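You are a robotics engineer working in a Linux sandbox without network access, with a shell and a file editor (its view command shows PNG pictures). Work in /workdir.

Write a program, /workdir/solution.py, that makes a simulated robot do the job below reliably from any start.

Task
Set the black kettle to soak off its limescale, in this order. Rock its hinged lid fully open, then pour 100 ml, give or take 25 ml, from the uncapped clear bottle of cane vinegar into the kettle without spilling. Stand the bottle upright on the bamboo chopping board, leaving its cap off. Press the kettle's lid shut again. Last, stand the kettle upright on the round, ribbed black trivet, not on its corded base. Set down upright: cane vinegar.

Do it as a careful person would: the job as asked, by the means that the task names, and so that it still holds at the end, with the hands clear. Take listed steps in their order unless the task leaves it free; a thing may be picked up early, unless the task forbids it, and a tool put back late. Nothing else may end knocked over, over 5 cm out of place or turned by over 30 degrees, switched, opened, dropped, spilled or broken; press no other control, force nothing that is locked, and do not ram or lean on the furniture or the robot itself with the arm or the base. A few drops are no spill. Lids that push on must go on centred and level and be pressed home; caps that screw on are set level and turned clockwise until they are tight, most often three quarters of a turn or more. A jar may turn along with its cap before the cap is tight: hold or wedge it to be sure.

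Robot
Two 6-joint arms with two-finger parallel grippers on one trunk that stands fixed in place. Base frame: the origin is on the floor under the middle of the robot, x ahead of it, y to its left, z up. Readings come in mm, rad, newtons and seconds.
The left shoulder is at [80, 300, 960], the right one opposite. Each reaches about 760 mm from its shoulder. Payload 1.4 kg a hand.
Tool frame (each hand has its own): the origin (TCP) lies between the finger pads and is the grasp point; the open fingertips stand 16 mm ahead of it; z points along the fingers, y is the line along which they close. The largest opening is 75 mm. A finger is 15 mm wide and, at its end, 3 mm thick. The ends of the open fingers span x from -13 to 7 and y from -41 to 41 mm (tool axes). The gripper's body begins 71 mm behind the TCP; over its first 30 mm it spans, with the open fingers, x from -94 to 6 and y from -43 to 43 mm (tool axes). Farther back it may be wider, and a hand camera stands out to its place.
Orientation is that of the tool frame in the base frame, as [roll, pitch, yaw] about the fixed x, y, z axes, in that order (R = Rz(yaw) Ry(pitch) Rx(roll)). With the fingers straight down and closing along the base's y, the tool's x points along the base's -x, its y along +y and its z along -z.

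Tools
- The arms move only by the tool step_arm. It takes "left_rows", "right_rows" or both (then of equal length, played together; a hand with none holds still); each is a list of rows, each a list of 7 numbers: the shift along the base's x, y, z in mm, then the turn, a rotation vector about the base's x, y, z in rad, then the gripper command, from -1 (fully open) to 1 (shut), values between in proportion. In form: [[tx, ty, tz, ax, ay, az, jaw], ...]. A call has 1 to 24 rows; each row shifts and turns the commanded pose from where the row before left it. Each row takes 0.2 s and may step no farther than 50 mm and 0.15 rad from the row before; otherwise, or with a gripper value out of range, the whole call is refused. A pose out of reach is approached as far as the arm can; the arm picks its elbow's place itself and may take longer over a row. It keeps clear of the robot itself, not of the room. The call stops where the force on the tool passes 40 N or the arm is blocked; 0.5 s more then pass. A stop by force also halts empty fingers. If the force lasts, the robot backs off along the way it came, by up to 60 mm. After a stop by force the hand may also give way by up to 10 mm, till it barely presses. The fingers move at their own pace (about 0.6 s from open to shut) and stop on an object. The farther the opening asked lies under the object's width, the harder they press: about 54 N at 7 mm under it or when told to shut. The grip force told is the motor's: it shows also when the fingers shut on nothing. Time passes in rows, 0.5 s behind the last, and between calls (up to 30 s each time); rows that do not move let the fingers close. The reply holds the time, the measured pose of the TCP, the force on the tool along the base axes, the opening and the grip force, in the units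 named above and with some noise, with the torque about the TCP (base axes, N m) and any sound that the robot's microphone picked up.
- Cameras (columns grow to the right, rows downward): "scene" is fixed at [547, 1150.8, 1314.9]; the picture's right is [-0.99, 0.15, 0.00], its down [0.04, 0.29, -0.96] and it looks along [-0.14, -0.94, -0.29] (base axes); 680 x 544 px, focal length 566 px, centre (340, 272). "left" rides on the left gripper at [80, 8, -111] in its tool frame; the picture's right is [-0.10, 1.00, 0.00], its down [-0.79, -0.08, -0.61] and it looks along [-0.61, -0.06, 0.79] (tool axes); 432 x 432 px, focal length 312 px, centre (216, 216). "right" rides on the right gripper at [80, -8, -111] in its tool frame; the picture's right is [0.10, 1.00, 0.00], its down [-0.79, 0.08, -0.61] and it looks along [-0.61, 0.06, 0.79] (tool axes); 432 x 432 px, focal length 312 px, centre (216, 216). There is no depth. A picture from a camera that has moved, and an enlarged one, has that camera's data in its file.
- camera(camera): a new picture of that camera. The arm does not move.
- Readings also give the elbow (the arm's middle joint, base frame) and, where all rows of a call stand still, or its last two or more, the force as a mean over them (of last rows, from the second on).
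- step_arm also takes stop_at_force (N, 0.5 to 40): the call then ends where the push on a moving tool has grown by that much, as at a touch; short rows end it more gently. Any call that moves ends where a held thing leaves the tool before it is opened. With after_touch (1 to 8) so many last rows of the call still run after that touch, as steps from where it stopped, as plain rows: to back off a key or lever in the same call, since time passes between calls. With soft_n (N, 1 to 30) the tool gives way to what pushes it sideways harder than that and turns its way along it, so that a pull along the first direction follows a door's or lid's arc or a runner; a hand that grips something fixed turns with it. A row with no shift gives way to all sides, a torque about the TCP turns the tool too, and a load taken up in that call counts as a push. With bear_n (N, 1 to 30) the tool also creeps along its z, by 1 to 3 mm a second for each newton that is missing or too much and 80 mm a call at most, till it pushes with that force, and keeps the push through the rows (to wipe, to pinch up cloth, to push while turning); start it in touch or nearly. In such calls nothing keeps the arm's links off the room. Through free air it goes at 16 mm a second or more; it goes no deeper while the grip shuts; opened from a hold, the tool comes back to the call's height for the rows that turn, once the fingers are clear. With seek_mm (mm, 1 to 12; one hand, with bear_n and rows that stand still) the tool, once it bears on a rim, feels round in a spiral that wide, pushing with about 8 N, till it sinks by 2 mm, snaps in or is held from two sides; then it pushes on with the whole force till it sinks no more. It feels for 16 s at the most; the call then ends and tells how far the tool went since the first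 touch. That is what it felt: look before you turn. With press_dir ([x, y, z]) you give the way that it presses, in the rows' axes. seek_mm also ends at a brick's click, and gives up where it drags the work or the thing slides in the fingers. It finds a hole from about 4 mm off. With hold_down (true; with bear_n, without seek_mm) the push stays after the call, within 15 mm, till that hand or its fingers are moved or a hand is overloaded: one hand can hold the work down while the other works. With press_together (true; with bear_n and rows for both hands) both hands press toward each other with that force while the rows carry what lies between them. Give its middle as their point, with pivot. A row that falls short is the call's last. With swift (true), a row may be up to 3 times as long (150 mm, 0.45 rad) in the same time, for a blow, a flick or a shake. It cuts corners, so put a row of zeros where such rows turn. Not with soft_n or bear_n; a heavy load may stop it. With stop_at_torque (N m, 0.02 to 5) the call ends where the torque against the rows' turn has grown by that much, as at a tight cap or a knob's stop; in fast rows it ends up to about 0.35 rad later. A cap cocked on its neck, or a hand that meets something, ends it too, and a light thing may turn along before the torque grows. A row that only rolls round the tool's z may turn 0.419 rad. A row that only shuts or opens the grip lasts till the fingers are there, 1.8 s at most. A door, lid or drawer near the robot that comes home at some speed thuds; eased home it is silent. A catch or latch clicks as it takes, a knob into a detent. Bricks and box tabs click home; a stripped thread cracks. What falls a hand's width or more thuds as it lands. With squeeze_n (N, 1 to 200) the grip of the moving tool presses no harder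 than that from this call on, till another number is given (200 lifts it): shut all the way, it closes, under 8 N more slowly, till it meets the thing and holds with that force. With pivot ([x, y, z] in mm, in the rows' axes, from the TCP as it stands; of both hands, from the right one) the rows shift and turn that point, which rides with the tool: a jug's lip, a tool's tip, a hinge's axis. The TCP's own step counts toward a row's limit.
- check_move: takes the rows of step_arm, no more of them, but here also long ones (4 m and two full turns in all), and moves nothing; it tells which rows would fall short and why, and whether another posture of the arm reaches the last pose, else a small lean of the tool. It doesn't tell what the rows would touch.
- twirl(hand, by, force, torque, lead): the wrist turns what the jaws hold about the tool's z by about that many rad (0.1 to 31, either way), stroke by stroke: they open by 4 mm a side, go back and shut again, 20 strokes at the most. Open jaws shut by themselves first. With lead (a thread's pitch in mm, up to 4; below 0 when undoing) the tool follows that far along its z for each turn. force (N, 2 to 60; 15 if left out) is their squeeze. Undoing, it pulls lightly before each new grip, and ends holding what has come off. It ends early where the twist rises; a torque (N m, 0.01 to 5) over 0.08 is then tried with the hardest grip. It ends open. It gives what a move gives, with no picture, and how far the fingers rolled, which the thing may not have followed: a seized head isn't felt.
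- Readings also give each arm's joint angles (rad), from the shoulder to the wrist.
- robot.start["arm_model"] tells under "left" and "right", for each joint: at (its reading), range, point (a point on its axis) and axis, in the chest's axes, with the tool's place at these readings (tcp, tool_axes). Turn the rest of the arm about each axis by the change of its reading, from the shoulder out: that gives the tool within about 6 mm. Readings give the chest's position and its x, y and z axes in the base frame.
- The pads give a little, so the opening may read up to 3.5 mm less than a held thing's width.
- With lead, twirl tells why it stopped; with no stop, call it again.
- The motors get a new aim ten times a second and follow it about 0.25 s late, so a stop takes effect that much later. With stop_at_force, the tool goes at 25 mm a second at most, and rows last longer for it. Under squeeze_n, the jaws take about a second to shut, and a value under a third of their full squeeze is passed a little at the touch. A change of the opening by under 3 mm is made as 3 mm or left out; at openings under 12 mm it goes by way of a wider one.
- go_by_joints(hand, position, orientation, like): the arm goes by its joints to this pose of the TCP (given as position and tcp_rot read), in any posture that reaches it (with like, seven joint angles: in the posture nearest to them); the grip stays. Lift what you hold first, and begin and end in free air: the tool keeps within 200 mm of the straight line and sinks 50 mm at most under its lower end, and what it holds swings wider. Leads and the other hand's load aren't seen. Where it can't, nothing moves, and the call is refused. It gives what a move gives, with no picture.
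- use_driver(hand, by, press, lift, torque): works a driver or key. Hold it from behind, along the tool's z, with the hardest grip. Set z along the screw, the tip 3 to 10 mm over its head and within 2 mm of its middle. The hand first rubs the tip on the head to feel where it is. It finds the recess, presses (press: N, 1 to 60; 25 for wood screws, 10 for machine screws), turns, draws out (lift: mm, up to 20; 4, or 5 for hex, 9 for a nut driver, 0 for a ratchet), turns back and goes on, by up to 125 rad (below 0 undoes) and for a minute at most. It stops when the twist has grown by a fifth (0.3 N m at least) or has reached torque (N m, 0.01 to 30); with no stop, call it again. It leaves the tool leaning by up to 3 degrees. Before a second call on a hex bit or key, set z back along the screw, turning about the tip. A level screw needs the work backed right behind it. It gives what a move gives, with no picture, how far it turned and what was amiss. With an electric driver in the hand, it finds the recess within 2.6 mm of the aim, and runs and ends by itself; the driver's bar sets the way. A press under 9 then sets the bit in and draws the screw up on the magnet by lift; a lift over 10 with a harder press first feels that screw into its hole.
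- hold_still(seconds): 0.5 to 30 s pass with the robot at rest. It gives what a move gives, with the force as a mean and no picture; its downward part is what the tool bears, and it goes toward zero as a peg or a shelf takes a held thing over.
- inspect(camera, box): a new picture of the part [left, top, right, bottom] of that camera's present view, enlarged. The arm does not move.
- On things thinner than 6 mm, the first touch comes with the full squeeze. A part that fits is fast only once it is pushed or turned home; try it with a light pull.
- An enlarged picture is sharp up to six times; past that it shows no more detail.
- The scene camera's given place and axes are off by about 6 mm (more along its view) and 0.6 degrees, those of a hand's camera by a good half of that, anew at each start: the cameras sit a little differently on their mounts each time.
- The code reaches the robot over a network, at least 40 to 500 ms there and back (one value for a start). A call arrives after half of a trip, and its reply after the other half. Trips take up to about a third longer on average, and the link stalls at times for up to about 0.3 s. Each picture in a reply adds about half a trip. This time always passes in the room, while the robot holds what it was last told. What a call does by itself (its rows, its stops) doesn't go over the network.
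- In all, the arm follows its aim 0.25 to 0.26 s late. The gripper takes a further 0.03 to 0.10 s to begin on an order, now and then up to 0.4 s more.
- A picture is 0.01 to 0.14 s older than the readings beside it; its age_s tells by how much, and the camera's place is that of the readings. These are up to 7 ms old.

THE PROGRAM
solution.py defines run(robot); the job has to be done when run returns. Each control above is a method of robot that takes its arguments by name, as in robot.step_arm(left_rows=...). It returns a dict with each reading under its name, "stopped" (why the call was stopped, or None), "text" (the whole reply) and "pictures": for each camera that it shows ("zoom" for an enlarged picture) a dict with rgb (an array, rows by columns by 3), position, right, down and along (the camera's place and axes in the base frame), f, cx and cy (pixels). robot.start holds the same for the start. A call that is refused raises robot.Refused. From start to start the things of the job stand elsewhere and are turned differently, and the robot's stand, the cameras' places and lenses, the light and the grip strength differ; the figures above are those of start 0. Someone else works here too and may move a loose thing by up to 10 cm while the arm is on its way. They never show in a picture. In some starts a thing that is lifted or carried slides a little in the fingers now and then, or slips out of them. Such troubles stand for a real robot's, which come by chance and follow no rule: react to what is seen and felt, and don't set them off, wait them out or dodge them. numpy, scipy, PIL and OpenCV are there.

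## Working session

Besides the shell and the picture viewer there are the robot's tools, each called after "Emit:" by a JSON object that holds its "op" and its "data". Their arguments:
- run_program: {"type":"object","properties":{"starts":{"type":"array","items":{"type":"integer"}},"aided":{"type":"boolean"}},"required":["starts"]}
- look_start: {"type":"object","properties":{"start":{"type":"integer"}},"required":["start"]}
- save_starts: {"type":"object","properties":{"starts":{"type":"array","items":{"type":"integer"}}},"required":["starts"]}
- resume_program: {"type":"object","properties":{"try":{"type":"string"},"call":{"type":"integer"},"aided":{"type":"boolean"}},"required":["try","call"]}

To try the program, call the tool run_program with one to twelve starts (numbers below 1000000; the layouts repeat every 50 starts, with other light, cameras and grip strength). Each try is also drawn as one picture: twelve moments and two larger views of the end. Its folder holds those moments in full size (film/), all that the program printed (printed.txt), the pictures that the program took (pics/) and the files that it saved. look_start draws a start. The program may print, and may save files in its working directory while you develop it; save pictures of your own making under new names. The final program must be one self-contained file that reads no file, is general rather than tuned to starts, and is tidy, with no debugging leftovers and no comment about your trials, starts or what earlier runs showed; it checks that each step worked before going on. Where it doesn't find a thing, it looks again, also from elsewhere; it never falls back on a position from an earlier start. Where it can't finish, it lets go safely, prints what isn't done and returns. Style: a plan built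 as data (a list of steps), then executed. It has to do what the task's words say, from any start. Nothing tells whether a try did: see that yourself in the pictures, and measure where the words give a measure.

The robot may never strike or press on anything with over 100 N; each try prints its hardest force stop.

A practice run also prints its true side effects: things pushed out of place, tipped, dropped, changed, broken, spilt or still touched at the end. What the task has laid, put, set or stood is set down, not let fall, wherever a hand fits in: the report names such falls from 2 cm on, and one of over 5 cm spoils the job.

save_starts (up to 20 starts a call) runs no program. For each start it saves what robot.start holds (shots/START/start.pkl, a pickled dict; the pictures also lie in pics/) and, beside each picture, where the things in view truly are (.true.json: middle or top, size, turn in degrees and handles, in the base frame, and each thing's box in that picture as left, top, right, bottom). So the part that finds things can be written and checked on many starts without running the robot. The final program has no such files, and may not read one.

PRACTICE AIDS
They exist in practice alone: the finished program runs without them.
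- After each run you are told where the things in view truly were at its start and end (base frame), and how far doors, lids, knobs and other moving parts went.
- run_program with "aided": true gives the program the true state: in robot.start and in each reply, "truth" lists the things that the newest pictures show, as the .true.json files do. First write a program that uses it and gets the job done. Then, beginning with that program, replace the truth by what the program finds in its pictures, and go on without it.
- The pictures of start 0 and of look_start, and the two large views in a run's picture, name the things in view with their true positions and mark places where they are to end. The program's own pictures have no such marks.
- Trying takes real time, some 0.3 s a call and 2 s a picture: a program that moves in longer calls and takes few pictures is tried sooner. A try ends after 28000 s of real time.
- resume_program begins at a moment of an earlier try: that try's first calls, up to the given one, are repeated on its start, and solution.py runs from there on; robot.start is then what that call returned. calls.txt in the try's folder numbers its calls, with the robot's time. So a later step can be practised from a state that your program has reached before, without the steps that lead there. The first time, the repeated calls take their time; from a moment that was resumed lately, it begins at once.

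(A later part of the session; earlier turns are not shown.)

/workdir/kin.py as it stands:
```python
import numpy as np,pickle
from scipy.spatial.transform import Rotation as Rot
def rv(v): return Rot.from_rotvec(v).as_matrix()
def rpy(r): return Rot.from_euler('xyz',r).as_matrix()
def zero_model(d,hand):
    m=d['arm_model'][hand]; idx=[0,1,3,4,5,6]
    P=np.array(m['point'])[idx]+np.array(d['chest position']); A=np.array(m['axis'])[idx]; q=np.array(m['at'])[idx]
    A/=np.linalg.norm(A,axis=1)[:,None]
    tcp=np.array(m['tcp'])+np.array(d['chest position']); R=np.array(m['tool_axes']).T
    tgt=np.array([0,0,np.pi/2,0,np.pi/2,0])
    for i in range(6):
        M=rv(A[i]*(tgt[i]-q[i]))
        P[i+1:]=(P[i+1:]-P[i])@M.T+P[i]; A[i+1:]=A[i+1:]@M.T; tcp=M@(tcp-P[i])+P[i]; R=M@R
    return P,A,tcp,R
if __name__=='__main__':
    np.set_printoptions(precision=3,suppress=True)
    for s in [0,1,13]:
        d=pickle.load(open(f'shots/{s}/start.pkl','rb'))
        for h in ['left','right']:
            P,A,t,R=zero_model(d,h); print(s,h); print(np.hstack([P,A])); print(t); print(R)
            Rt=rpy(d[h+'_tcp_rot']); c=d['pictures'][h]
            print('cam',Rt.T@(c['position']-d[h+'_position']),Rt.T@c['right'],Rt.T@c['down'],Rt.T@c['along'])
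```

```bash
cd /workdir && cat src/dev5.py; cat res.py; cat cmd.py; ls runs | tail -15; cat src/kin.py
```

```text
import pickle, traceback
PEEK=True
def kaxis(T): return np.array(T['kettle']['centre'][:2])-28*heading(np.radians(T['kettle']['yaw']))[:2]
NOTES=[]
def out(*a): NOTES.append(' '.join(str(v) for v in a))
class DevLink(Link):
    def __init__(s, robot):
        super().__init__(robot); s.log = [('start', {}, dict(robot.start), {})]; s.n = 0; s.job=None
    def call(s, name, **kw):
        t0=__import__('time').time(); r = super().call(name, **kw); s.n += 1; dt=__import__('time').time()-t0
        if dt>7: out('  slow',s.n,name,len(kw.get('right_rows',[])),'%.0f s real'%dt,'%.1f sim'%(r.get('t',0)-s.log[-1][2].get('t',0)))
        if r.get('stopped') or 'out of reach' in r['text']: out('  !!', s.n, r.get('stopped') or 'out of reach')
        if 'heard' in r['text']: out('  heard', s.n, [l for l in r['text'].split('\n') if 'heard' in l])
        s.log.append((name, kw, dict(r), {}))
        return r
    def mark(s, tag=''):
        j=s.job; st={'job':{k:v for k,v in j.__dict__.items() if k not in ('link','scene','left','right','eyes','kettle','trivet','bottle','things','sightings')}}
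        st['ss']={k.name:(v.pose,v.lid,v.view) for k,v in j.sightings.items() if v}
        for k in ('left','right','kettle','trivet','bottle'): st[k]={a:b for a,b in getattr(j,k).__dict__.items() if a not in ('link','body','cover','picture','load')}
        for a,e in j.eyes.items(): st['eye'+a.hand]={k:v for k,v in e.__dict__.items() if k not in ('link','arm')}
        st['scene']=j.scene.whole.pose; w=dict(s.start['pictures']['scene']); w['rgb']=w['rgb'].shape; st['whole']=w
        s.log[-1][3]['state']=pickle.dumps(st); out('MARK', s.n, 't', s.state['t'], tag)
    def save(s):
        o = []
        for name, kw, r, cmd in s.log:
            r = dict(r); r['pictures'] = {c: {k: (cv2.imencode('.png', v)[1] if k == 'rgb' else v) for k, v in p.items()} for c, p in (r.get('pictures') or {}).items()}
            o.append((name, kw, r, cmd))
        pickle.dump(o, open('log.pkl', 'wb')); open('notes.txt','w').write('\n'.join(NOTES)+'\n')
    def truth(s):
        T = {}
        for _, _, r, _ in s.log:
            for x in r.get('truth') or []: T[x['name'] + ('_top' if 'top' in x else '')] = x
        return T
    def err(s,t):
        T=s.truth(); k={'bottle':'cane vinegar bottle'}.get(t.name,t.name)
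        if k not in T: return ''
        c=kaxis(T) if k=='kettle' else T[k]['centre'][:2]
        return f"err {(t.place()[:2]-c).round()} tilt {T[k]['tilt']}"+(' yaw %.0f lid %.0f/%s'%(np.degrees(wrap(t.yaw()-np.radians(T[k]['yaw']))),np.degrees(t.lid),T.get('kettle lid',{}).get('now')) if k=='kettle' else '')
    def overlay(s,pic,tc,thing):
        im=cv2.resize((255*(pic.rgb/255.)**.75).astype(np.uint8),None,fx=1.5,fy=1.5,interpolation=cv2.INTER_CUBIC)
        h=cv2.resize(pic.seen,im.shape[1::-1])<.5; im[h]=im[h]*0.8+np.array([0,0,50])
        for m,c in zip(thing.marks(tc),[(255,0,0),(255,128,0),(255,255,0),(255,255,0),(255,0,255)]):
            if len(m.points):
                for p in placed(pic,m,tc)[0]: cv2.circle(im,tuple(int(round(v)) for v in np.clip((p+.5)*1.5-.5,-999,2999)),1,c,-1)
        cv2.imwrite('o%03d_%s.jpg'%(s.n,thing.name),im[:,:,::-1])
    def peek(s,P,half=150):
        s.job.scene.zoom(np.asarray(P)+np.array([(a,0,b) for a in (-1,1) for b in (-1,1)])*half)
    def note(s,tag,*a):
        if tag=='look':
            pic,tc,t,x,spread,share=a; s.overlay(pic,tc,t); s.log[-1][3]['fit']=(t.name,tc,np.packbits(pic.seen>.5))
            out('   look',s.n,t.name,'share %.2f'%share,'x',(x/spread).round(1),s.err(t.at(t.moved(x[6:]),t.lid+x[9])))
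        elif tag=='seat':
            pic,tc,t,x,share=a; s.overlay(pic,tc,t); out('   seat',s.n,'share %.2f'%share,x[:3].round(1),np.degrees(x[3:]).round(1))
        elif tag=='survey':
            for t in a[0]: out('   survey',s.n,t.name,'%.2f'%t.share,t.place().round(),s.err(t)); s.overlay(t.picture,(t.view,t.view@lid_frame(t.lid)),t)
        elif tag=='route':
            arm,route,spare,posts=a; c=min(clearance(arm.hand,q,posts[1:]).min() for q in route) if len(posts)>1 else 99
            if spare<0 or c<20: out('   route',s.n,arm.hand,len(route),'spare %.0f things %.0f'%(spare,c))
        elif tag=='unmoved':
            f,t=a; out('   unmoved',s.n,t.name,f and ('%.2f'%f.share,(f.place()-t.place()).round()))
            if f: s.overlay(f.picture,(f.view,f.view@lid_frame(f.lid)),f)
        elif tag in ('pinch','down'):
            say(a[0],tag)
            if PEEK and tag=='down': s.peek((a[0].pose()@a[0].load.seat)[:3,3]+80*Z,130); t=a[0].load.thing; out('     ',s.err(t.at(a[0].pose()@a[0].load.seat)),'foot %.0f'%(a[0].pose()@a[0].load.seat)[2,3])
        elif tag=='weigh':
            g,pn,tr=a; W=g@tr/(pn@tr); m=(W[0::2]+W[1::2])/2
            out('   weigh',s.n,'%.3f sd %.3f'%(m.mean(),m.std(ddof=1)),'joints',(g[:,1:4]/pn[1:4]).mean(0),'band %.2f'%((W[0::2]-W[1::2]).mean()/2))
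        elif tag=='tip':
            arm,held,tilt=a; say(arm,'tip %.1f at %.2f'%(tilt,tilt_of(arm.pose()@held)))
            if PEEK:
                s.peek(s.job.kettle.place()+Z*230,170); b=s.truth().get('cane vinegar bottle')
                if b: out('     true tilt',b['tilt'],'err',(carry(arm.pose()@held,101.5*Z)-b['centre']).round())
        elif tag=='sink':
            if not NOTES[-1].startswith('   sink'): out('   sink',s.n)
            NOTES[-1]+=' %d:%.1f(%.0f)'%a
        elif tag=='trouble': out('TROUBLE',s.n,[f.name for f in traceback.extract_tb(__import__('sys').exc_info()[2])][1:],__import__('sys').exc_info()[1]); s.call('camera',camera='scene')
        else: out('  ',tag,s.n,*[np.round(v,2) if isinstance(v,(float,np.ndarray)) else v for v in a])
def say(a, tag=''):
    e = a.pose(); g = a.goal
    out('  ',tag,a.link.n, 't', a.link.state['t'], 'p', e[:3, 3].round(), 'off', (e - g)[:3, 3].round(1), np.degrees(rotvec(e[:3, :3] @ g[:3, :3].T)).round(1), 'lag %.0f' % apart(a.read(), a.order)[0], 'gap', a.reading('finger_gap'),'ofs',np.degrees(a.offsets).round(1))
def main(d,j,first=0,last=99):
    for words,step in PLAN[first:last]:
        if not carry_out(j,words,step): print('NOT DONE',words); return
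        d.mark(step.__name__)
def run(robot):
    np.set_printoptions(precision=2, suppress=True, linewidth=220)
    d = DevLink(robot); st=pickle.loads(STATE) if 'STATE' in globals() else None
    if st: w=st['whole']; w['rgb']=np.zeros(w['rgb'],np.uint8); d.start={'pictures':{'scene':w}}
    j=d.job=Job(d)
    if st:
        j.__dict__.update(st['job']); j.scene.whole.pose=st['scene']
        for k in ('left','right','kettle','trivet','bottle'): getattr(j,k).__dict__.update(st[k])
        for a,e in j.eyes.items(): e.__dict__.update(st['eye'+a.hand])
        for k,v in st['ss'].items(): t=j.sightings[getattr(j,k)]=getattr(j,k).at(*v[:2]); t.view=v[2]
    try: main(d, j, *globals().get('STEPS',()))
    except Exception: traceback.print_exc(file=__import__('sys').stdout)
    finally: d.save()
import pickle,sys
L=pickle.load(open(f'/workdir/runs/{sys.argv[1]}/log.pkl','rb'))
print('STATE=',repr(L[int(sys.argv[2])][3]['state']))
STATE= b'\x80\x04\x95\xf3\x10\x00\x00\x00\x00\x00\x00}\x94(\x8c\x03job\x94}\x94(\x8c\x06alarms\x94K\x00\x8c\x04spot\x94\x8c\x16numpy._core.multiarray\x94\x8c\x0c_reconstruct\x94\x93\x94\x8c\x05numpy\x94\x8c\x07ndarray\x94\x93\x94K\x00\x85\x94C\x01b\x94\x87\x94R\x94(K\x01K\x03\x85\x94h\x08\x8c\x05dtype\x94\x93\x94\x8c\x02f8\x94\x89\x88\x87\x94R\x94(K\x03\x8c\x01<\x94NNNJ\xff\xff\xff\xffJ\xff\xff\xff\xffK\x00t\x94b\x89C\x18\x00\x00\x00\x00\x00\xc0\x84@\x00\x00\x00\x00\x00@w@\x00\x00\x00\x00\x00\xb0\x8c@\x94t\x94b\x8c\x05scale\x94h\x07h\nK\x00\x85\x94h\x0c\x87\x94R\x94(K\x01K\x04K\x04\x86\x94h\x14\x89C\x80-\xd9Glm\x93\xcb\xbf\xe9\x07\xbay\xe9\xf0\xe6\xbf\xd3\xab\x00\xc0\xab7\xe5?TVf\xbfv\xd6{@\x97\xa6\x8f\x87Q[\xcc\xbf\x896$_2O\xe6?w\xd12\xa3x\xd1\xe5?!\xb9\x83\xe5G\x14X@\xffTD\x13\x0eo\xee\xbf\x00\x00\x00\x00\x00\x00\x00\x00O\xe9/7\xef\xc6\xd3\xbf\x03\x1a\x19"\x87\x91\x90@\x00\x00\x00\x00\x00\x00\x00\x00\x00\x00\x00\x00\x00\x00\x00\x00\x00\x00\x00\x00\x00\x00\x00\x00\x00\x00\x00\x00\x00\x00\xf0?\x94t\x94b\x8c\x04tare\x94h\x05\x8c\x06scalar\x94\x93\x94h\x14C\x08e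,+\xfb\x94F\xb7?\x94\x86\x94R\x94\x8c\x04full\x94h"h\x14C\x08\xb8\x08W\x8e\xa8\xa1p@\x94\x86\x94R\x94\x8c\x07content\x94h"h\x14C\x08\'\xf6\xb2-V\xd7d@\x94\x86\x94R\x94\x8c\x04lags\x94]\x94(G@\x00\x00\x00\x00\x00\x00\x00h"h\x14C\x08\xe0\xfc\xab\x17X\xac\x06@\x94\x86\x94R\x94h"h\x14C\x08\xc0\xa4+\x14;\xee\x04@\x94\x86\x94R\x94eu\x8c\x02ss\x94}\x94(\x8c\x06kettle\x94h\x07h\nK\x00\x85\x94h\x0c\x87\x94R\x94(K\x01K\x04K\x04\x86\x94h\x14\x89C\x80\x84kV\x80\xae\xbf\xca?\x0e\x08+\x7f\x1dK\xef?0\xdc\xa3\xc3\xfd\x06^\xbf\xe6>\x18\xbf\xe2;~@4\xc19\xf5\x1bK\xef\xbf\xbb!\x83\xd4\x83\xbf\xca?\xba\xe2\xc85\xc0\x8ce\xbf\xa0\xf8J)r\xd3U\xc0*\xce\x15\x80\xc3\xefa\xbfZ3\xd3\xac|/c?\x1e\xd6\xc68\xf5\xff\xef?\xcc@<W\x8fk\x8c@\x00\x00\x00\x00\x00\x00\x00\x00\x00\x00\x00\x00\x00\x00\x00\x00\x00\x00\x00\x00\x00\x00\x00\x00\x00\x00\x00\x00\x00\x00\xf0?\x94t\x94bh"h\x14C\x08\xa4\xd75\xb23\x1e\xf7?\x94\x86\x94R\x94h\x07h\nK\x00\x85\x94h\x0c\x87\x94R\x94(K\x01K\x04K\x04\x86\x94h\x14\x89C\x80t\xa6\x89,\x05\xed\xc7\xbf\tQ\xe6\xb6\x9co\xef\xbf^Cn\x9b\xbc\x15O\xbf\x80\x94?\xac\x1a\xda$\xc0!)2kyf\xd8\xbf\x12\xba\xc3\x9f\x7f\xcc\xb2?\xc0g\xc2\\T}\xed\xbfP\xe7\xa1.\xc5BA\xc0p\x84\x0b\xf9\xd6\xf8\xec?m\x0c\xc3\xb3\xa7\x00\xc6\xbf$hm)D\xd9\xd8\xbf\x874K\xaf\x84\xc7\x95@\x00\x00\x00\x00\x00\x00\x00\x00\x00\x00\x00\x00\x00\x00\x00\x00\x00\x00\x00\x00\x00\x00\x00\x00\x00\x00\x00\x00\x00\x00\xf0?\x94t\x94b\x87\x94\x8c\x06bottle\x94h\x07h\nK\x00\x85\x94h\x0c\x87\x94R\x94(K\x01K\x04K\x04\x86\x94h\x14\x89C\x80\xe6\x84\xb5(X\x85\xc4\xbfA\\\x8a\xc1\t\x96\xef\xbf\x00\x00\x00\x00\x00\x00\x00\x00\x82\x8cW^^H\x83@A\\\x8a\xc1\t\x96\xef?\xe6\x84\xb5(X\x85\xc4\xbf\x00\x00\x00\x00\x00\x00\x00\x00\x16\xb8+I\xbd+^@\x00\x00\x00\x00\x00\x00\x00\x00\x00\x00\x00\x00\x00\x00\x00\x00\xff\xff\xff\xff\xff\xff\xef?\x00\x00\x00\x00\x00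 \x8c@\x00\x00\x00\x00\x00\x00\x00\x00\x00\x00\x00\x00\x00\x00\x00\x00\x00\x00\x00\x00\x00\x00\x00\x00\x00\x00\x00\x00\x00\x00\xf0?\x94t\x94bh"h\x14C\x08\x00\x00\x00\x00\x00\x00\x00\x00\x94\x86\x94R\x94h\x07h\nK\x00\x85\x94h\x0c\x87\x94R\x94(K\x01K\x04K\x04\x86\x94h\x14\x89C\x80h\xa8\xcc\xdey\xa1\xc1?G\xfa\xc0A\xde\xb1\xef?\x08\x07\xdb\x9b\xf8\x1cl\xbf\x02\x1c\xfb\xf8qUb\xc0\xc4\xad\xad\xfa\xb6\xfb\xd8?\xc7\xfb\xabp\xbel\xad\xbf\x15\xe0ERXg\xed\xbf\xc0\x91U\x8e|XK@\x95\xf0@\x06+!\xed\xbf\xa70\xaa\x1ea\x07\xc0?\x06\xb9^\x17i@\xd9\xbf\x11\x11C\xba\xce\xb2\x92@\x00\x00\x00\x00\x00\x00\x00\x00\x00\x00\x00\x00\x00\x00\x00\x00\x00\x00\x00\x00\x00\x00\x00\x00\x00\x00\x00\x00\x00\x00\xf0?\x94t\x94b\x87\x94\x8c\x06trivet\x94h\x07h\nK\x00\x85\x94h\x0c\x87\x94R\x94(K\x01K\x04K\x04\x86\x94h\x14\x89C\x80.\x82\x0c\xbegLy\xbf\x8e\xf1\xb5\xff\xd7\xff\xef\xbf\x00\x00\x00\x00\x00\x00\x00\x00\xf7\xc1\xd9\x0f\x9b\xf8{@\x8e\xf1\xb5\xff\xd7\xff\xef?.\x82\x0c\xbegLy\xbf\x00\x00\x00\x00\x00\x00\x00\x00.P\x7f\xfa,\xe8V@\x00\x00\x00\x00\x00\x00\x00\x00\x00\x00\x00\x00\x00\x00\x00\x00\x00\x00\x00\x00\x00\x00\xf0?\x00\x00\x00\x00\x00 \x8c@\x00\x00\x00\x00\x00\x00\x00\x00\x00\x00\x00\x00\x00\x00\x00\x00\x00\x00\x00\x00\x00\x00\x00\x00\x00\x00\x00\x00\x00\x00\xf0?\x94t\x94bh"h\x14C\x08\x00\x00\x00\x00\x00\x00\x00\x00\x94\x86\x94R\x94h\x07h\nK\x00\x85\x94h\x0c\x87\x94R\x94(K\x01K\x04K\x04\x86\x94h\x14\x89C\x80\x14\x8e\xaf<\xa2R\x90\xbf\x9f\xef\xcb\xba\xf2\xfe\xef?z\xaf\xbd\xd0\xe6\xddZ\xbf\xf0\x13T4\x8c\xbd5@8@\xed\xc3"\xf9\xd8?\x92\x15\\^\x99Ks??\xf6N`\x80v\xed\xbf \x02\x9a\x1bO F@\x0es6Axu\xed\xbf\x93\xb4]\x01$^\x8f\xbf\x9a\x9c\xa6\x93\x8b\xf9\xd8\xbf\x0b\x9fZ\\#<\x93@\x00\x00\x00\x00\x00\x00\x00\x00\x00\x00\x00\x00\x00\x00\x00\x00\x00\x00\x00\x00\x00\x00\x00\x00\x00\x00\x00\x00\x00\x00\xf0?\x94t\x94b\x87\x94u\x8c\x04left\x94}\x94(\x8c\x04hand\x94hk\x8c\x07offsets\x94h\x07h\nK\x00\x85\x94h\x0c\x87\x94R\x94(K\x01K\x06\x85\x94h\x14\x89C0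)\xfbS\x85\xd2%n\xbfgoZ\x80\x84I\x8b?VhS\x00>\x8b\x8c\xbf\xc4\x835\x914\xa7\x94?\xf8\xc33\x85(E\x83?\\gV\xf7\xca9e?\x94t\x94b\x8c\x04trim\x94h\x07h\nK\x00\x85\x94h\x0c\x87\x94R\x94(K\x01K\x06\x85\x94h\x14\x89C0\x00\x00\x00\x00\x00\x00\x00\x00\x00\x00\x00\x00\x00\x00\x00\x00\x00\x00\x00\x00\x00\x00\x00\x00\x00\x00\x00\x00\x00\x00\x00\x00\x00\x00\x00\x00\x00\x00\x00\x00\x00\x00\x00\x00\x00\x00\x00\x00\x94t\x94b\x8c\x06weight\x94G\x00\x00\x00\x00\x00\x00\x00\x00\x8c\x06centre\x94h\x07h\nK\x00\x85\x94h\x0c\x87\x94R\x94(K\x01K\x03\x85\x94h\x14\x89C\x18lx\x88~\xf8\xda\\@\xe5oq\xe22\xe7\xe1<\x04*\xcd\xaa\x98\x888@\x94t\x94b\x8c\x07way_out\x94N\x8c\x03jaw\x94G\xbf\xf0\x00\x00\x00\x00\x00\x00\x8c\x05order\x94h\x07h\nK\x00\x85\x94h\x0c\x87\x94R\x94(K\x01K\x04K\x04\x86\x94h\x14\x89C\x80\x96\xf2\x9f\xee\xa8C\xce\xbf\xb7\xea\x8f\x11n\x0e\xee\xbf\x1d\xed\x07n\x89\xd7\xcf?\x81R\xdf\xf3\xc3\x8e_@\x96*\xd8/\x82F\xe5\xbfA\xc1\x0beL\xf5\xd5?\xec\xf0\xd2\xfc\x7f;\xe5?T\xb43\x8eD\xe8}@#\xadN\x1a\x8c\xac\xe6\xbf\xed\xba\xc2\x05\xe9n\x81\xbfy\xf9#\xb8>\x94\xe6\xbf\'\xc5\x98\xd5I\xc4\x92@\x00\x00\x00\x00\x00\x00\x00\x00\x00\x00\x00\x00\x00\x00\x00\x00\x00\x00\x00\x00\x00\x00\x00\x00\x00\x00\x00\x00\x00\x00\xf0?\x94t\x94b\x8c\x04goal\x94h\x07h\nK\x00\x85\x94h\x0c\x87\x94R\x94(K\x01K\x04K\x04\x86\x94h\x14\x89C\x80\xc4V\xa6U\xde}\xcf\xbf\x1b-RB\xf6\x11\xee\xbfd\xf9@\x83Ai\xce?\x00\x00\x00\x00\x00@_@<A/Ns\xa1\xe5\xbf\xf7\x0b\x8at\xa8\xe3\xd5?\x18\xa3\xec%t\xe3\xe4?\x00\x00\x00\x00\x00\xe0}@\x10s\xe00\xa4:\xe6\xbf\x00\x00\x00\x00\x00\x00\x00\x008M\xa5\xe6\xd4\x04\xe7\xbf\x00\x00\x00\x00\x00\xc0\x92@\x00\x00\x00\x00\x00\x00\x00\x00\x00\x00\x00\x00\x00\x00\x00\x00\x00\x00\x00\x00\x00\x00\x00\x00\x00\x00\x00\x00\x00\x00\xf0?\x94t\x94bu\x8c\x05right\x94}\x94(hmh\x94hnh\x07h\nK\x00\x85\x94h\x0c\x87\x94R\x94(K\x01K\x06\x85\x94h\x14\x89C0\xb8\x06\x16I\xec\xd0d\xbf\x97|\xe6`\xd0t\x8e?ji\xb4\xe6C\xff\x92\xbf\xc4->\xa5\xc3\x04\x9e?\xb0\xcfW\xd7(\xb9\x96?\xe3\x07\x97\x81\x834\x97?\x94t\x94bhuh\x07h\nK\x00\x85\x94h\x0c\x87\x94R\x94(K\x01K\x06\x85\x94h\x14\x89C0\x00\x00\x00\x00\x00\x00\x00\x00\x00\x00\x00\x00\x00\x00\x00\x00\x00\x00\x00\x00\x00\x00\x00\x00\x00\x00\x00\x00\x00\x00\x00\x00\x00\x00\x00\x00\x00\x00\x00\x00\x00\x00\x00\x00\x00\x00\x00\x00\x94t\x94bh|G\x00\x00\x00\x00\x00\x00\x00\x00h}h\x07h\nK\x00\x85\x94h\x0c\x87\x94R\x94(K\x01K\x03\x85\x94h\x14\x89C\x18f\xca\xdbP,\xa1:@)\x8e2\xa0\xb2\x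c67=P\xd8\x93\xa0"\x9c\x1a@\x94t\x94bh\x84Nh\x85G\xbf\xf0\x00\x00\x00\x00\x00\x00h\x86h\x07h\nK\x00\x85\x94h\x0c\x87\x94R\x94(K\x01K\x04K\x04\x86\x94h\x14\x89C\x80\x86\x08\xf7\x1f\x97\xae\xdd\xbf\xd7\xbf\x88Dq\xb0\xc3\xbf\x1b\x13\x7f\x92x\xeb\xeb?\xf6I\xc0s\x04\x07y@H\xce-\x15,\xdc\xb4\xbf\xcb\x11\x991\x0e\x9e\xef?\xac\xd9\x03\xa2\xac\xc0\xc0?@Ah\x9eu\t\\\xc0\x15L\xa8+\xf0:\xec\xbf\x9d\x99~\x9a\x0bJ\x85\xbfV\x9a\xdb\x8a\x19!\xde\xbf\xbdc\x82\xb2\x84\xdc\x91@\x00\x00\x00\x00\x00\x00\x00\x00\x00\x00\x00\x00\x00\x00\x00\x00\x00\x00\x00\x00\x00\x00\x00\x00\x00\x00\x00\x00\x00\x00\xf0?\x94t\x94bh\x8dh\x07h\nK\x00\x85\x94h\x0c\x87\x94R\x94(K\x01K\x04K\x04\x86\x94h\x14\x89C\x80\xb6R\xcf\xf6}^\xdf\xbf\xc7\xe4\xb8\x1b\x8f\\\xc4\xbf\xaa\xe2\xb4\x81\x93l\xeb?wO\xdb/`\xf2x@\x0e\x96\x0c\x81\xfd\x90\xb2\xbfsK\xd1\xe8v\x97\xef?\xeb;\x98(\x83%\xc2?\xdf\x80.\x9b\x8a:[\xc00\xaa6\x15\xbc\xcb\xeb\xbf\xbd\xebM\xd5}\t~?T\n@\x9f\t\xb5\xdf\xbf\x1c\xd5Li[\xce\x91@\x00\x00\x00\x00\x00\x00\x00\x00\x00\x00\x00\x00\x00\x00\x00\x00\x00\x00\x00\x00\x00\x00\x00\x00\x00\x00\x00\x00\x00\x00\xf0?\x94t\x94buh8}\x94(\x8c\x04pose\x94h\x07h\nK\x00\x85\x94h\x0c\x87\x94R\x94(K\x01K\x04K\x04\x86\x94h\x14\x89C\x80ts\xf6x@\x00\xc6?Wo\xbe\xfa\x14\x86\xef?\x00\x00\x00\x00\x00\x00\x00\x00\x8a\xc2\xccg=}~@Zo\xbe\xfa\x14\x86\xef\xbfss\xf6x@\x00\xc6?\x00\x00\x00\x00\x00\x00\x00\x00\xf5MU\xc4\xf4$[\xc0\x00\x00\x00\x00\x00\x00\x00\x00\x00\x00\x00\x00\x00\x00\x00\x00\x00\x00\x00\x00\x00\x00\xf0?\x00\x00\x00\x00\x00 \x8c@\x00\x00\x00\x00\x00\x00\x00\x00\x00\x00\x00\x00\x00\x00\x00\x00\x00\x00\x00\x00\x00\x00\x00\x00\x00\x00\x00\x00\x00\x00\xf0?\x94t\x94b\x8c\x03lid\x94h"h\x14C\x08\x0fVz\xa9E\x12z\xbf\x94\x86\x94R\x94\x8c\x05doubt\x94G\x00\x00\x00\x00\x00\x00\x00\x00\x8c\x04view\x94N\x8c\x05share\x94G\x00\x00\x00\x00\x00\x00\x00\x00uhZ}\x94(h\xb5h\x07h\nK\x00\x85\x94h\x0c\x87\x94R\x94(K\x01K\x04K\x04\x86\x94h\x14\x89C\x80\xd4\x92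 "gLy\xbf\xa3\xde\xb7\xff\xd7\xff\xef\xbf\x00\x00\x00\x00\x00\x00\x00\x00\xa8U\xa6\x13?\xc1{@\xa3\xde\xb7\xff\xd7\xff\xef?\xd4\x92 "gLy\xbf\x00\x00\x00\x00\x00\x00\x00\x00\xdb\xed\xf6\x02\x02\xbdW@\x00\x00\x00\x00\x00\x00\x00\x00\x00\x00\x00\x00\x00\x00\x00\x00\x00\x00\x00\x00\x00\x00\xf0?\x00\x00\x00\x00\x00 \x8c@\x00\x00\x00\x00\x00\x00\x00\x00\x00\x00\x00\x00\x00\x00\x00\x00\x00\x00\x00\x00\x00\x00\x00\x00\x00\x00\x00\x00\x00\x00\xf0?\x94t\x94bh\xbch"h\x14C\x08\x00\x00\x00\x00\x00\x00\x00\x00\x94\x86\x94R\x94h\xc0G\x00\x00\x00\x00\x00\x00\x00\x00h\xc1Nh\xc2G\x00\x00\x00\x00\x00\x00\x00\x00uhI}\x94(h\xb5h\x07h\nK\x00\x85\x94h\x0c\x87\x94R\x94(K\x01K\x04K\x04\x86\x94h\x14\x89C\x80\x1d;\x8d+\x08\xa7\xe1\xbf\xa3da\xe6\xcd\xb0\xea\xbf\x00\x00\x00\x00\x00\x00\x00\x00\xe9h\xd2\xf5\x19\xd3\x84@\xa3da\xe6\xcd\xb0\xea?\x1d;\x8d+\x08\xa7\xe1\xbf\x00\x00\x00\x00\x00\x00\x00\x00l\x99\xa1\xc8\xd8/w@\x00\x00\x00\x00\x00\x00\x00\x00\x00\x00\x00\x00\x00\x00\x00\x00\x00\x00\x00\x00\x00\x00\xf0?\x00\x00\x00\x00\x00\xb0\x8c@\x00\x00\x00\x00\x00\x00\x00\x00\x00\x00\x00\x00\x00\x00\x00\x00\x00\x00\x00\x00\x00\x00\x00\x00\x00\x00\x00\x00\x00\x00\xf0?\x94t\x94bh\xbch"h\x14C\x08\x00\x00\x00\x00\x00\x00\x00\x00\x94\x86\x94R\x94h\xc0G\x00\x00\x00\x00\x00\x00\x00\x00h\xc1Nh\xc2G\x00\x00\x00\x00\x00\x00\x00\x00u\x8c\x08eyeright\x94}\x94(h\xc0G?\xd3333333\x8c\x05mount\x94h\x07h\nK\x00\x85\x94h\x0c\x87\x94R\x94(K\x01K\x04K\x04\x86\x94h\x14\x89C\x80\xff\xccD\xd7i\xe1\xb9?\xde\x81\xff\xc4\x7f\x1d\xe9\xbf\xb4\xa0\xe7\x1br\x90\xe3\xbf\xac\x0fl$\xc6\x90R@&\x06\x90\xd3\xf1\xd5\xef?\xaeK8\xf9\xe8"\xb5?\x83\xe6\xda\x06\xf8\xf5\xad?\x9c*\xae\x83\x98r\x13\xc0NYZ<\xea\xa3r?\xee\xddqH2\xa7\xe3\xbf8\xbd\n\x93\xde@\xe9?\xd2\x1e\xbd}\xf0j[\xc0\x00\x00\x00\x00\x00\x00\x00\x00\x00\x00\x00\x00\x00\x00\x00\x00\x00\x00\x00\x00\x00\x00\x00\x00\x00\x00\x00\x00\x00\x00\xf0?\x94t\x94bu\x8c\x07eyeleft\x94}\x94(h\xc0G?\xd3333333h\xd9h\x07h\nK\x00\x85\x94h\x0c\x87\x94R\x94(K\x01K\x04K\x04\x86\x94h\x14\x89C\x80\xee3\xab\x00\t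,\xb8\xbf\xc8h\xf0\xb18\x1f\xe9\xbf\xb1\xa71\xdd\xf8\x96\xe3\xbf=\x06\x91\xdc\x16jT@$Z\r\xc2e\xdb\xef?\xb6\xeax\x19\x05\xee\xb2\xbfwU\xbe\xc3\xf9\x10\xae\xbfG\xd3\xe6\x96&^(@\xca\x06\xd7\xad:UK?\xad\x17\xfe\xce\xfc\xad\xe3\xbfG1\xfb\xbc\xae;\xe9?\x00\xabQ\xcar\xbf[\xc0\x00\x00\x00\x00\x00\x00\x00\x00\x00\x00\x00\x00\x00\x00\x00\x00\x00\x00\x00\x00\x00\x00\x00\x00\x00\x00\x00\x00\x00\x00\xf0?\x94t\x94bu\x8c\x05scene\x94h\x07h\nK\x00\x85\x94h\x0c\x87\x94R\x94(K\x01K\x04K\x04\x86\x94h\x14\x89C\x80\x17\xc7f\x13\xe5\xfd\xef\xbf\xf3u\xc2r\xf5Gy\xbf\xd2\xc6\x89\t\x16V\x96?\xdbh\xe0\xd6;\xab{@\xb7\x80\x98@\xc5\x07\x97\xbf\xa4\x12W\xa3\xad\xff\xd8?\x02\x9c\xcfE\xf6r\xed\xbf\x04<\x8e[\xd7\xe2\x92@0\xc683\x0cDg\xbf\xdb\xfa\\"\x0bu\xed\xbf\x82;j\xdbN\x00\xd9\xbf+W\x11\xdd\x968\x96@\x00\x00\x00\x00\x00\x00\x00\x00\x00\x00\x00\x00\x00\x00\x00\x00\x00\x00\x00\x00\x00\x00\x00\x00\x00\x00\x00\x00\x00\x00\xf0?\x94t\x94b\x8c\x05whole\x94}\x94(\x8c\x08position\x94h\x07h\nK\x00\x85\x94h\x0c\x87\x94R\x94(K\x01K\x03\x85\x94h\x14\x89C\x1833333\xab{@\xcd\xcc\xcc\xcc\xcc\xe2\x92@fffffP\x96@\x94t\x94b\x8c\x05right\x94h\x07h\nK\x00\x85\x94h\x0c\x87\x94R\x94(K\x01K\x03\x85\x94h\x14\x89C\x18Z\xf5\xb9\xda\x8a\xfd\xef\xbf\n\xd7\xa3p=\n\x97\xbf\x00\x00\x00\x00\x00\x00\x00\x00\x94t\x94b\x8c\x04down\x94h\x07h\nK\x00\x85\x94h\x0c\x87\x94R\x94(K\x01K\x03\x85\x94h\x14\x89C\x18\xb5\xa6y\xc7):\x82\xbf\xbdR\x96!\x8eu\xd9?z6\xab>W[\xed\xbf\x94t\x94b\x8c\x05along\x94h\x07h\nK\x00\x85\x94h\x0c\x87\x94R\x94(K\x01K\x03\x85\x94h\x14\x89C\x18\x0e\xbe0\x99*\x18\x95?\xb6\x84|\xd0\xb3Y\xed\xbf\x81\x04\xc5\x8f1w\xd9\xbf\x94t\x94b\x8c\x01f\x94G@\x80=\x99\x99\x99\x99\x9a\x8c\x02cx\x94G@u@\x00\x00\x00\x00\x00\x8c\x02cy\x94G@q\x00\x00\x00\x00\x00\x00\x8c\x05age_s\x94G?\xa4z\xe1G\xae\x14{\x8c\x03rgb\x94M \x02M\xa8\x02K\x03\x87\x94uu.'
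STEPS=(9,10)
def haul(self,arm,end):
    start=arm.goal
    def rep(tag):
        say(arm,tag); T=self.link.truth()['kettle']; out('     true',T['centre'],T['tilt'],self.link.state.get('stopped'),arm.reading('force'))
    self.eyes[arm].take()
    for share,h in ((0.3,0),(0.6,0),(0.9,0),(1,10),(1,25),(1,40),(1,55),(1,55),(1,55)):
        arm.goal=shifted(start,h*Z); arm.anchor(arm.order_for(arm.goal,share)); rep('lift %s %s'%(share,h))
    self.link.peek(self.kettle.place()+80*Z,150); self.eyes[arm].look_at_load()
    over=[between(arm.goal,at_height(end,arm.goal[2,3]),t) for t in np.linspace(0,1,9)[1:]]
    arm.goal=end; arm.send([*map(arm.order_for,over),arm.order_for(end),arm.order_for(end,0.0)],49,0.148,stop_at_force=40); rep('down')
Job.haul=haul
033_start107
033_start113
033_start114
033_start119
033_start152
033_start156
034_start101
035_start105
036_start11
036_start17
036_start3
036_start9
037_start3
038_start3
039_start53
import contextlib
import copy
import itertools
from dataclasses import dataclass

import cv2
import numpy as np
from scipy.optimize import least_squares
from scipy.spatial.transform import Rotation

X, Y, Z = np.eye(3)
BASE = {"left": np.array([60.0, 300.0, 960.0]), "right": np.array([60.0, -300.0, 960.0])}
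UPPER, FORE, FORE_RISE, WRIST, HAND, HAND_OFFSET = 264.0, 245.0, 60.0, 74.0, 166.3, 44.0
LOW = np.array([-2.55, -1.536, 0.035, -1.536, -1.536, -2.059])
HIGH = np.array([2.55, 2.059, 3.054, 1.536, 1.536, 2.059])
TOOL_AT_REST = np.array([[0.0, 0, 1], [0, 1, 0], [-1, 0, 0]])


def turn(vector):
    return cv2.Rodrigues(np.asarray(vector, float))[0]


def rotvec(matrix):
    return Rotation.from_matrix(matrix).as_rotvec()


def unit(v):
    return np.asarray(v, float) / np.linalg.norm(v)


def heading(angle):
    return np.array([np.cos(angle), np.sin(angle), 0.0])


def wrap(angle):
    return (angle + np.pi) % (2 * np.pi) - np.pi


def aim(yaw, pitch, roll=0.0):
    """Tool axes for fingers that point along a heading, pitched down and rolled (degrees)."""
    yaw, pitch, roll = np.radians([yaw, pitch, roll])
    return turn(Z * yaw) @ turn(Y * pitch) @ turn(X * roll) @ TOOL_AT_REST


def chain(hand, q):
    """Points on the six joint axes, the axes, and the tool's position and axes."""
    r1 = turn(Z * q[0])
    shoulder = BASE[hand] + r1 @ (20 * X)
    r2 = r1 @ turn(Y * q[1])
    elbow = shoulder + r2 @ (UPPER * Z)
    r3 = r2 @ turn(Y * (q[2] - np.pi / 2))
    wrist = elbow + r3 @ (FORE * X + FORE_RISE * Z)
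    r4 = r3 @ turn(Y * q[3])
    knuckle = wrist + r4 @ (WRIST * X)
    r5 = r4 @ turn(Z * q[4])
    rot = r5 @ turn(X * q[5]) @ TOOL_AT_REST
    tcp = knuckle + rot @ (HAND_OFFSET * X + HAND * Z)
    points = np.array([BASE[hand], shoulder, elbow, wrist, knuckle, knuckle])
    return points, np.array([Z, r1[:, 1], r1[:, 1], r1[:, 1], r4[:, 2], r5[:, 0]]), tcp, rot


def forward(hand, q):
    return chain(hand, q)[2:]


def inverse(hand, tcp, rot):
    """Joint angles for a tool pose, and the least room that is left to a limit (rad; below 0: out of reach)."""
    knuckle = tcp - rot @ (HAND_OFFSET * X + HAND * Z) - BASE[hand]
    q0 = np.arctan2(knuckle[1], knuckle[0])
    r1 = turn(Z * q0)
    local = r1.T @ rot
    q4 = np.arcsin(np.clip(local[1, 2], -1, 1))
    slope = np.arctan2(-local[2, 2], local[0, 2])
    out = np.hypot(knuckle[0], knuckle[1]) - 20 - WRIST * np.cos(slope)
    up = knuckle[2] + WRIST * np.sin(slope)
    fore, span = np.hypot(FORE, FORE_RISE), np.hypot(out, up)
    bend = np.arccos(np.clip((span ** 2 - UPPER ** 2 - fore ** 2) / (2 * UPPER * fore), -1, 1))
    q1 = np.arctan2(out, up) - np.arctan2(fore * np.sin(bend), UPPER + fore * np.cos(bend))
    q2 = bend + np.arctan2(FORE_RISE, FORE)
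    q3 = wrap(slope - (q1 + q2 - np.pi / 2))
    rest = (turn(Y * slope) @ turn(Z * q4)).T @ local @ TOOL_AT_REST.T
    q = np.array([q0, q1, q2, q3, q4, np.arctan2(rest[2, 1], rest[1, 1])])
    stretch = (UPPER + fore - 6 - span) / 100
    return q, min((q - LOW).min(), (HIGH - q).min(), stretch)
```

```bash
cd /workdir && cut -c1-200 runs/038_start3/notes.txt | tail -32; echo; cut -c1-200 runs/039_start53/notes.txt | tail -26; grep MARK runs/036_start3/notes.txt; grep MARK runs/030_start53/notes.txt
```

```text
   look 2 trivet share 0.98 x [ 0.5  0.3  0.2  0.2 -1.1 -0.5 -0.5 -0.2  0.   0. ] err [-13.   8.] tilt 0
  slow 3 step_arm 24 10 s real 293.2 sim
   look 5 kettle share 0.96 x [-0.2  0.2 -0.7 -0.3  0.3  1.5 -0.8  0.  -0.3  0. ] err [-8.  9.] tilt 0 yaw 1 lid -0/-0.0
   look 10 kettle share 0.99 x [-0.   0.1 -0.   0.1  0.2  0.4  0.  -0.1 -0.1  0. ] err [-8.  8.] tilt 0 yaw 1 lid -0/-0.0
   pinch 15 t 305.9 p [ 523. -231.  999.] off [ 1.8 -1.8 -0.3] [-1.3 -0.4  0.2] lag 12 gap 21.9 ofs [-0.5 -0.5  0.4  1.1  2.5  1.1]
   unmoved 16 trivet ('0.83', array([0., 0., 0.]))
   share 17 t 307.3 p [ 523. -231. 1001.] off [ 2.2 -1.1  1.6] [-1.1 -0.7  0.1] lag 59 gap 21.9 ofs [-0.5 -0.5  0.4  1.1  2.5  1.1]
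     true [497.0, -149.0, 999.0] 2 stopped None t: 307.3 [-4.0, -1.3, -6.5]
   share 18 t 308.3 p [ 526. -227. 1008.] off [4.5 2.3 8.3] [ 1.9 -1.6 -0.2] lag 102 gap 21.9 ofs [-0.5 -0.5  0.4  1.1  2.5  1.1]
     true [500.0, -145.0, 1008.0] 5 stopped None t: 308.3 [-2.6, 0.0, -7.5]
   lift 19 t 309.3 p [ 533. -220. 1052.] off [12.   9.9 28.2] [ 5.2 -5.   0.3] lag 92 gap 39.6 ofs [-0.5 -0.5  0.4  1.1  2.5  1.1]
     true [509.0, -147.0, 1016.0] 11 stopped None t: 309.3 [-1.8, -0.2, -8.8]
   lift 20 t 310.3 p [ 530. -216. 1071.] off [ 9.2 13.4 24. ] [ 5.8 -4.3  0.9] lag 97 gap 26.0 ofs [-0.5 -0.5  0.4  1.1  2.5  1.1]
     true [527.0, -132.0, 1012.0] 10 stopped None t: 310.3 [-1.3, 0.8, -11.8]
   hold 23 t 312.8 p [ 530. -216. 1071.] off [ 9.2 13.4 24.2] [ 5.6 -4.4  1.1] lag 97 gap 26.0 ofs [-0.5 -0.5  0.4  1.1  2.5  1.1]
     true [527.0, -133.0, 1012.0] 10 stopped None t: 312.8 [0.0, 0.5, -12.2]
  slow 24 step_arm 5 9 s real 7.2 sim
   back 24 t 320.0 p [ 533. -227. 1046.] off [12.1  3.  46.8] [ 1.7 -8.4  0.7] lag 38 gap 22.6 ofs [-0.5 -0.5  0.4  1.1  2.5  1.1]
     true [534.0, -138.0, 1003.0] 6 stopped None t: 320.0 [-5.2, -2.0, 4.4]

   pinch 7 t 403.3 p [ 515. -230. 1000.] off [ 1.1 -1.1  0.3] [-2.3 -0.3  0.4] lag 5 gap 22.0 ofs [-0.2  0.9 -1.3  1.7  1.2  1.7]
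   unmoved 8 trivet ('0.91', array([ 0., -0.,  0.]))
   lift 0.3 0 10 t 404.4 p [ 515. -230. 1001.] off [ 1.3 -0.9  1.8] [-2.  -0.5  0.5] lag 38 gap 22.0 ofs [-0.2  0.9 -1.3  1.7  1.2  1.7]
     true [491.0, -145.0, 998.0] 1 None [-3.7, -1.2, -2.4]
   lift 0.6 0 11 t 405.2 p [ 516. -230. 1002.] off [ 1.7 -0.5  2.6] [-1.5 -0.6  0.1] lag 72 gap 22.0 ofs [-0.2  0.9 -1.3  1.7  1.2  1.7]
     true [491.0, -144.0, 999.0] 1 None [-2.4, -1.1, -3.1]
   lift 0.9 0 12 t 406.0 p [ 516. -228. 1003.] off [1.8 1.5 4. ] [ 0.3 -0.5 -0.3] lag 105 gap 22.0 ofs [-0.2  0.9 -1.3  1.7  1.2  1.7]
     true [492.0, -143.0, 1002.0] 3 None [-5.4, -0.8, -11.3]
   lift 1 10 13 t 406.8 p [ 520. -225. 1014.] off [5.8 3.6 4.3] [ 1.1 -1.4 -0.2] lag 116 gap 22.0 ofs [-0.2  0.9 -1.3  1.7  1.2  1.7]
     true [496.0, -140.0, 1012.0] 3 None [-1.6, 0.0, -15.2]
   lift 1 25 14 t 407.6 p [ 521. -225. 1025.] off [7.2 3.9 0.8] [ 1.  -1.  -0.1] lag 120 gap 22.0 ofs [-0.2  0.9 -1.3  1.7  1.2  1.7]
     true [498.0, -140.0, 1024.0] 3 None [-4.2, -0.1, -16.3]
   lift 1 40 15 t 408.4 p [ 522. -226. 1041.] off [7.6 3.  1.9] [ 1.  -1.  -0.2] lag 119 gap 22.0 ofs [-0.2  0.9 -1.3  1.7  1.2  1.7]
     true [498.0, -140.0, 1039.0] 3 None [-0.4, -0.1, -15.8]
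   lift 1 55 16 t 409.3 p [ 522. -225. 1056.] off [8.3 4.  1.4] [ 1.  -1.3 -0.1] lag 119 gap 22.0 ofs [-0.2  0.9 -1.3  1.7  1.2  1.7]
     true [499.0, -140.0, 1054.0] 3 None [1.1, 0.7, -14.8]
   lift 1 55 17 t 410.1 p [ 522. -225. 1056.] off [8.4 4.  1.4] [ 1.  -1.4 -0.1] lag 119 gap 22.0 ofs [-0.2  0.9 -1.3  1.7  1.2  1.7]
     true [499.0, -140.0, 1054.0] 3 None [1.0, -0.3, -14.3]
   lift 1 55 18 t 410.8 p [ 522. -225. 1056.] off [8.4 4.  1.5] [ 1.  -1.4 -0.1] lag 119 gap 22.0 ofs [-0.2  0.9 -1.3  1.7  1.2  1.7]
     true [499.0, -140.0, 1054.0] 3 None [0.4, -0.1, -13.6]
   seat 20 share 0.88 [-1.2 -0.1  2.5] [-0.2  2.4  0.4]
  slow 21 step_arm 13 19 s real 427.5 sim
   down 21 t 427.5 p [ 511.  -17. 1018.] off [-1.8  3.   0.6] [-1.8 -0.9  0.7] lag 5 gap 22.0 ofs [-0.2  0.9 -1.3  1.7  1.2  1.7]
     true [471.0, 63.0, 1016.0] 1 None [-1.5, 0.3, 1.3]
   look 24 kettle share 0.99 x [-0.3 -0.   0.1  0.1 -0.1  0.4 -0.2  0.7  0.2  0. ] err [-3.  9.] tilt 0 yaw 1 lid -0/-0.0
MARK 25 t 436.1 kettle_to_trivet
MARK 7 t 15.3 get_ready
MARK 13 t 15.3 survey
MARK 43 t 64.3 turn_kettle
MARK 73 t 106.7 open_lid
MARK 119 t 185.7 bottle_to_trivet
MARK 159 t 251.5 bottle_to_board
MARK 176 t 283.6 shut_lid
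MARK 220 t 395.2 kettle_to_trivet
MARK 223 t 402.3 check_result
MARK 7 t 14.1 get_ready
MARK 13 t 14.1 survey
MARK 47 t 60.1 turn_kettle
MARK 63 t 82.2 open_lid
MARK 76 t 110.3 weigh_empty_hand
MARK 105 t 154.2 bottle_to_trivet
MARK 201 t 325.7 pour
MARK 228 t 366.3 bottle_to_board
MARK 243 t 393.3 shut_lid
MARK 257 t 435.5 kettle_to_trivet
```

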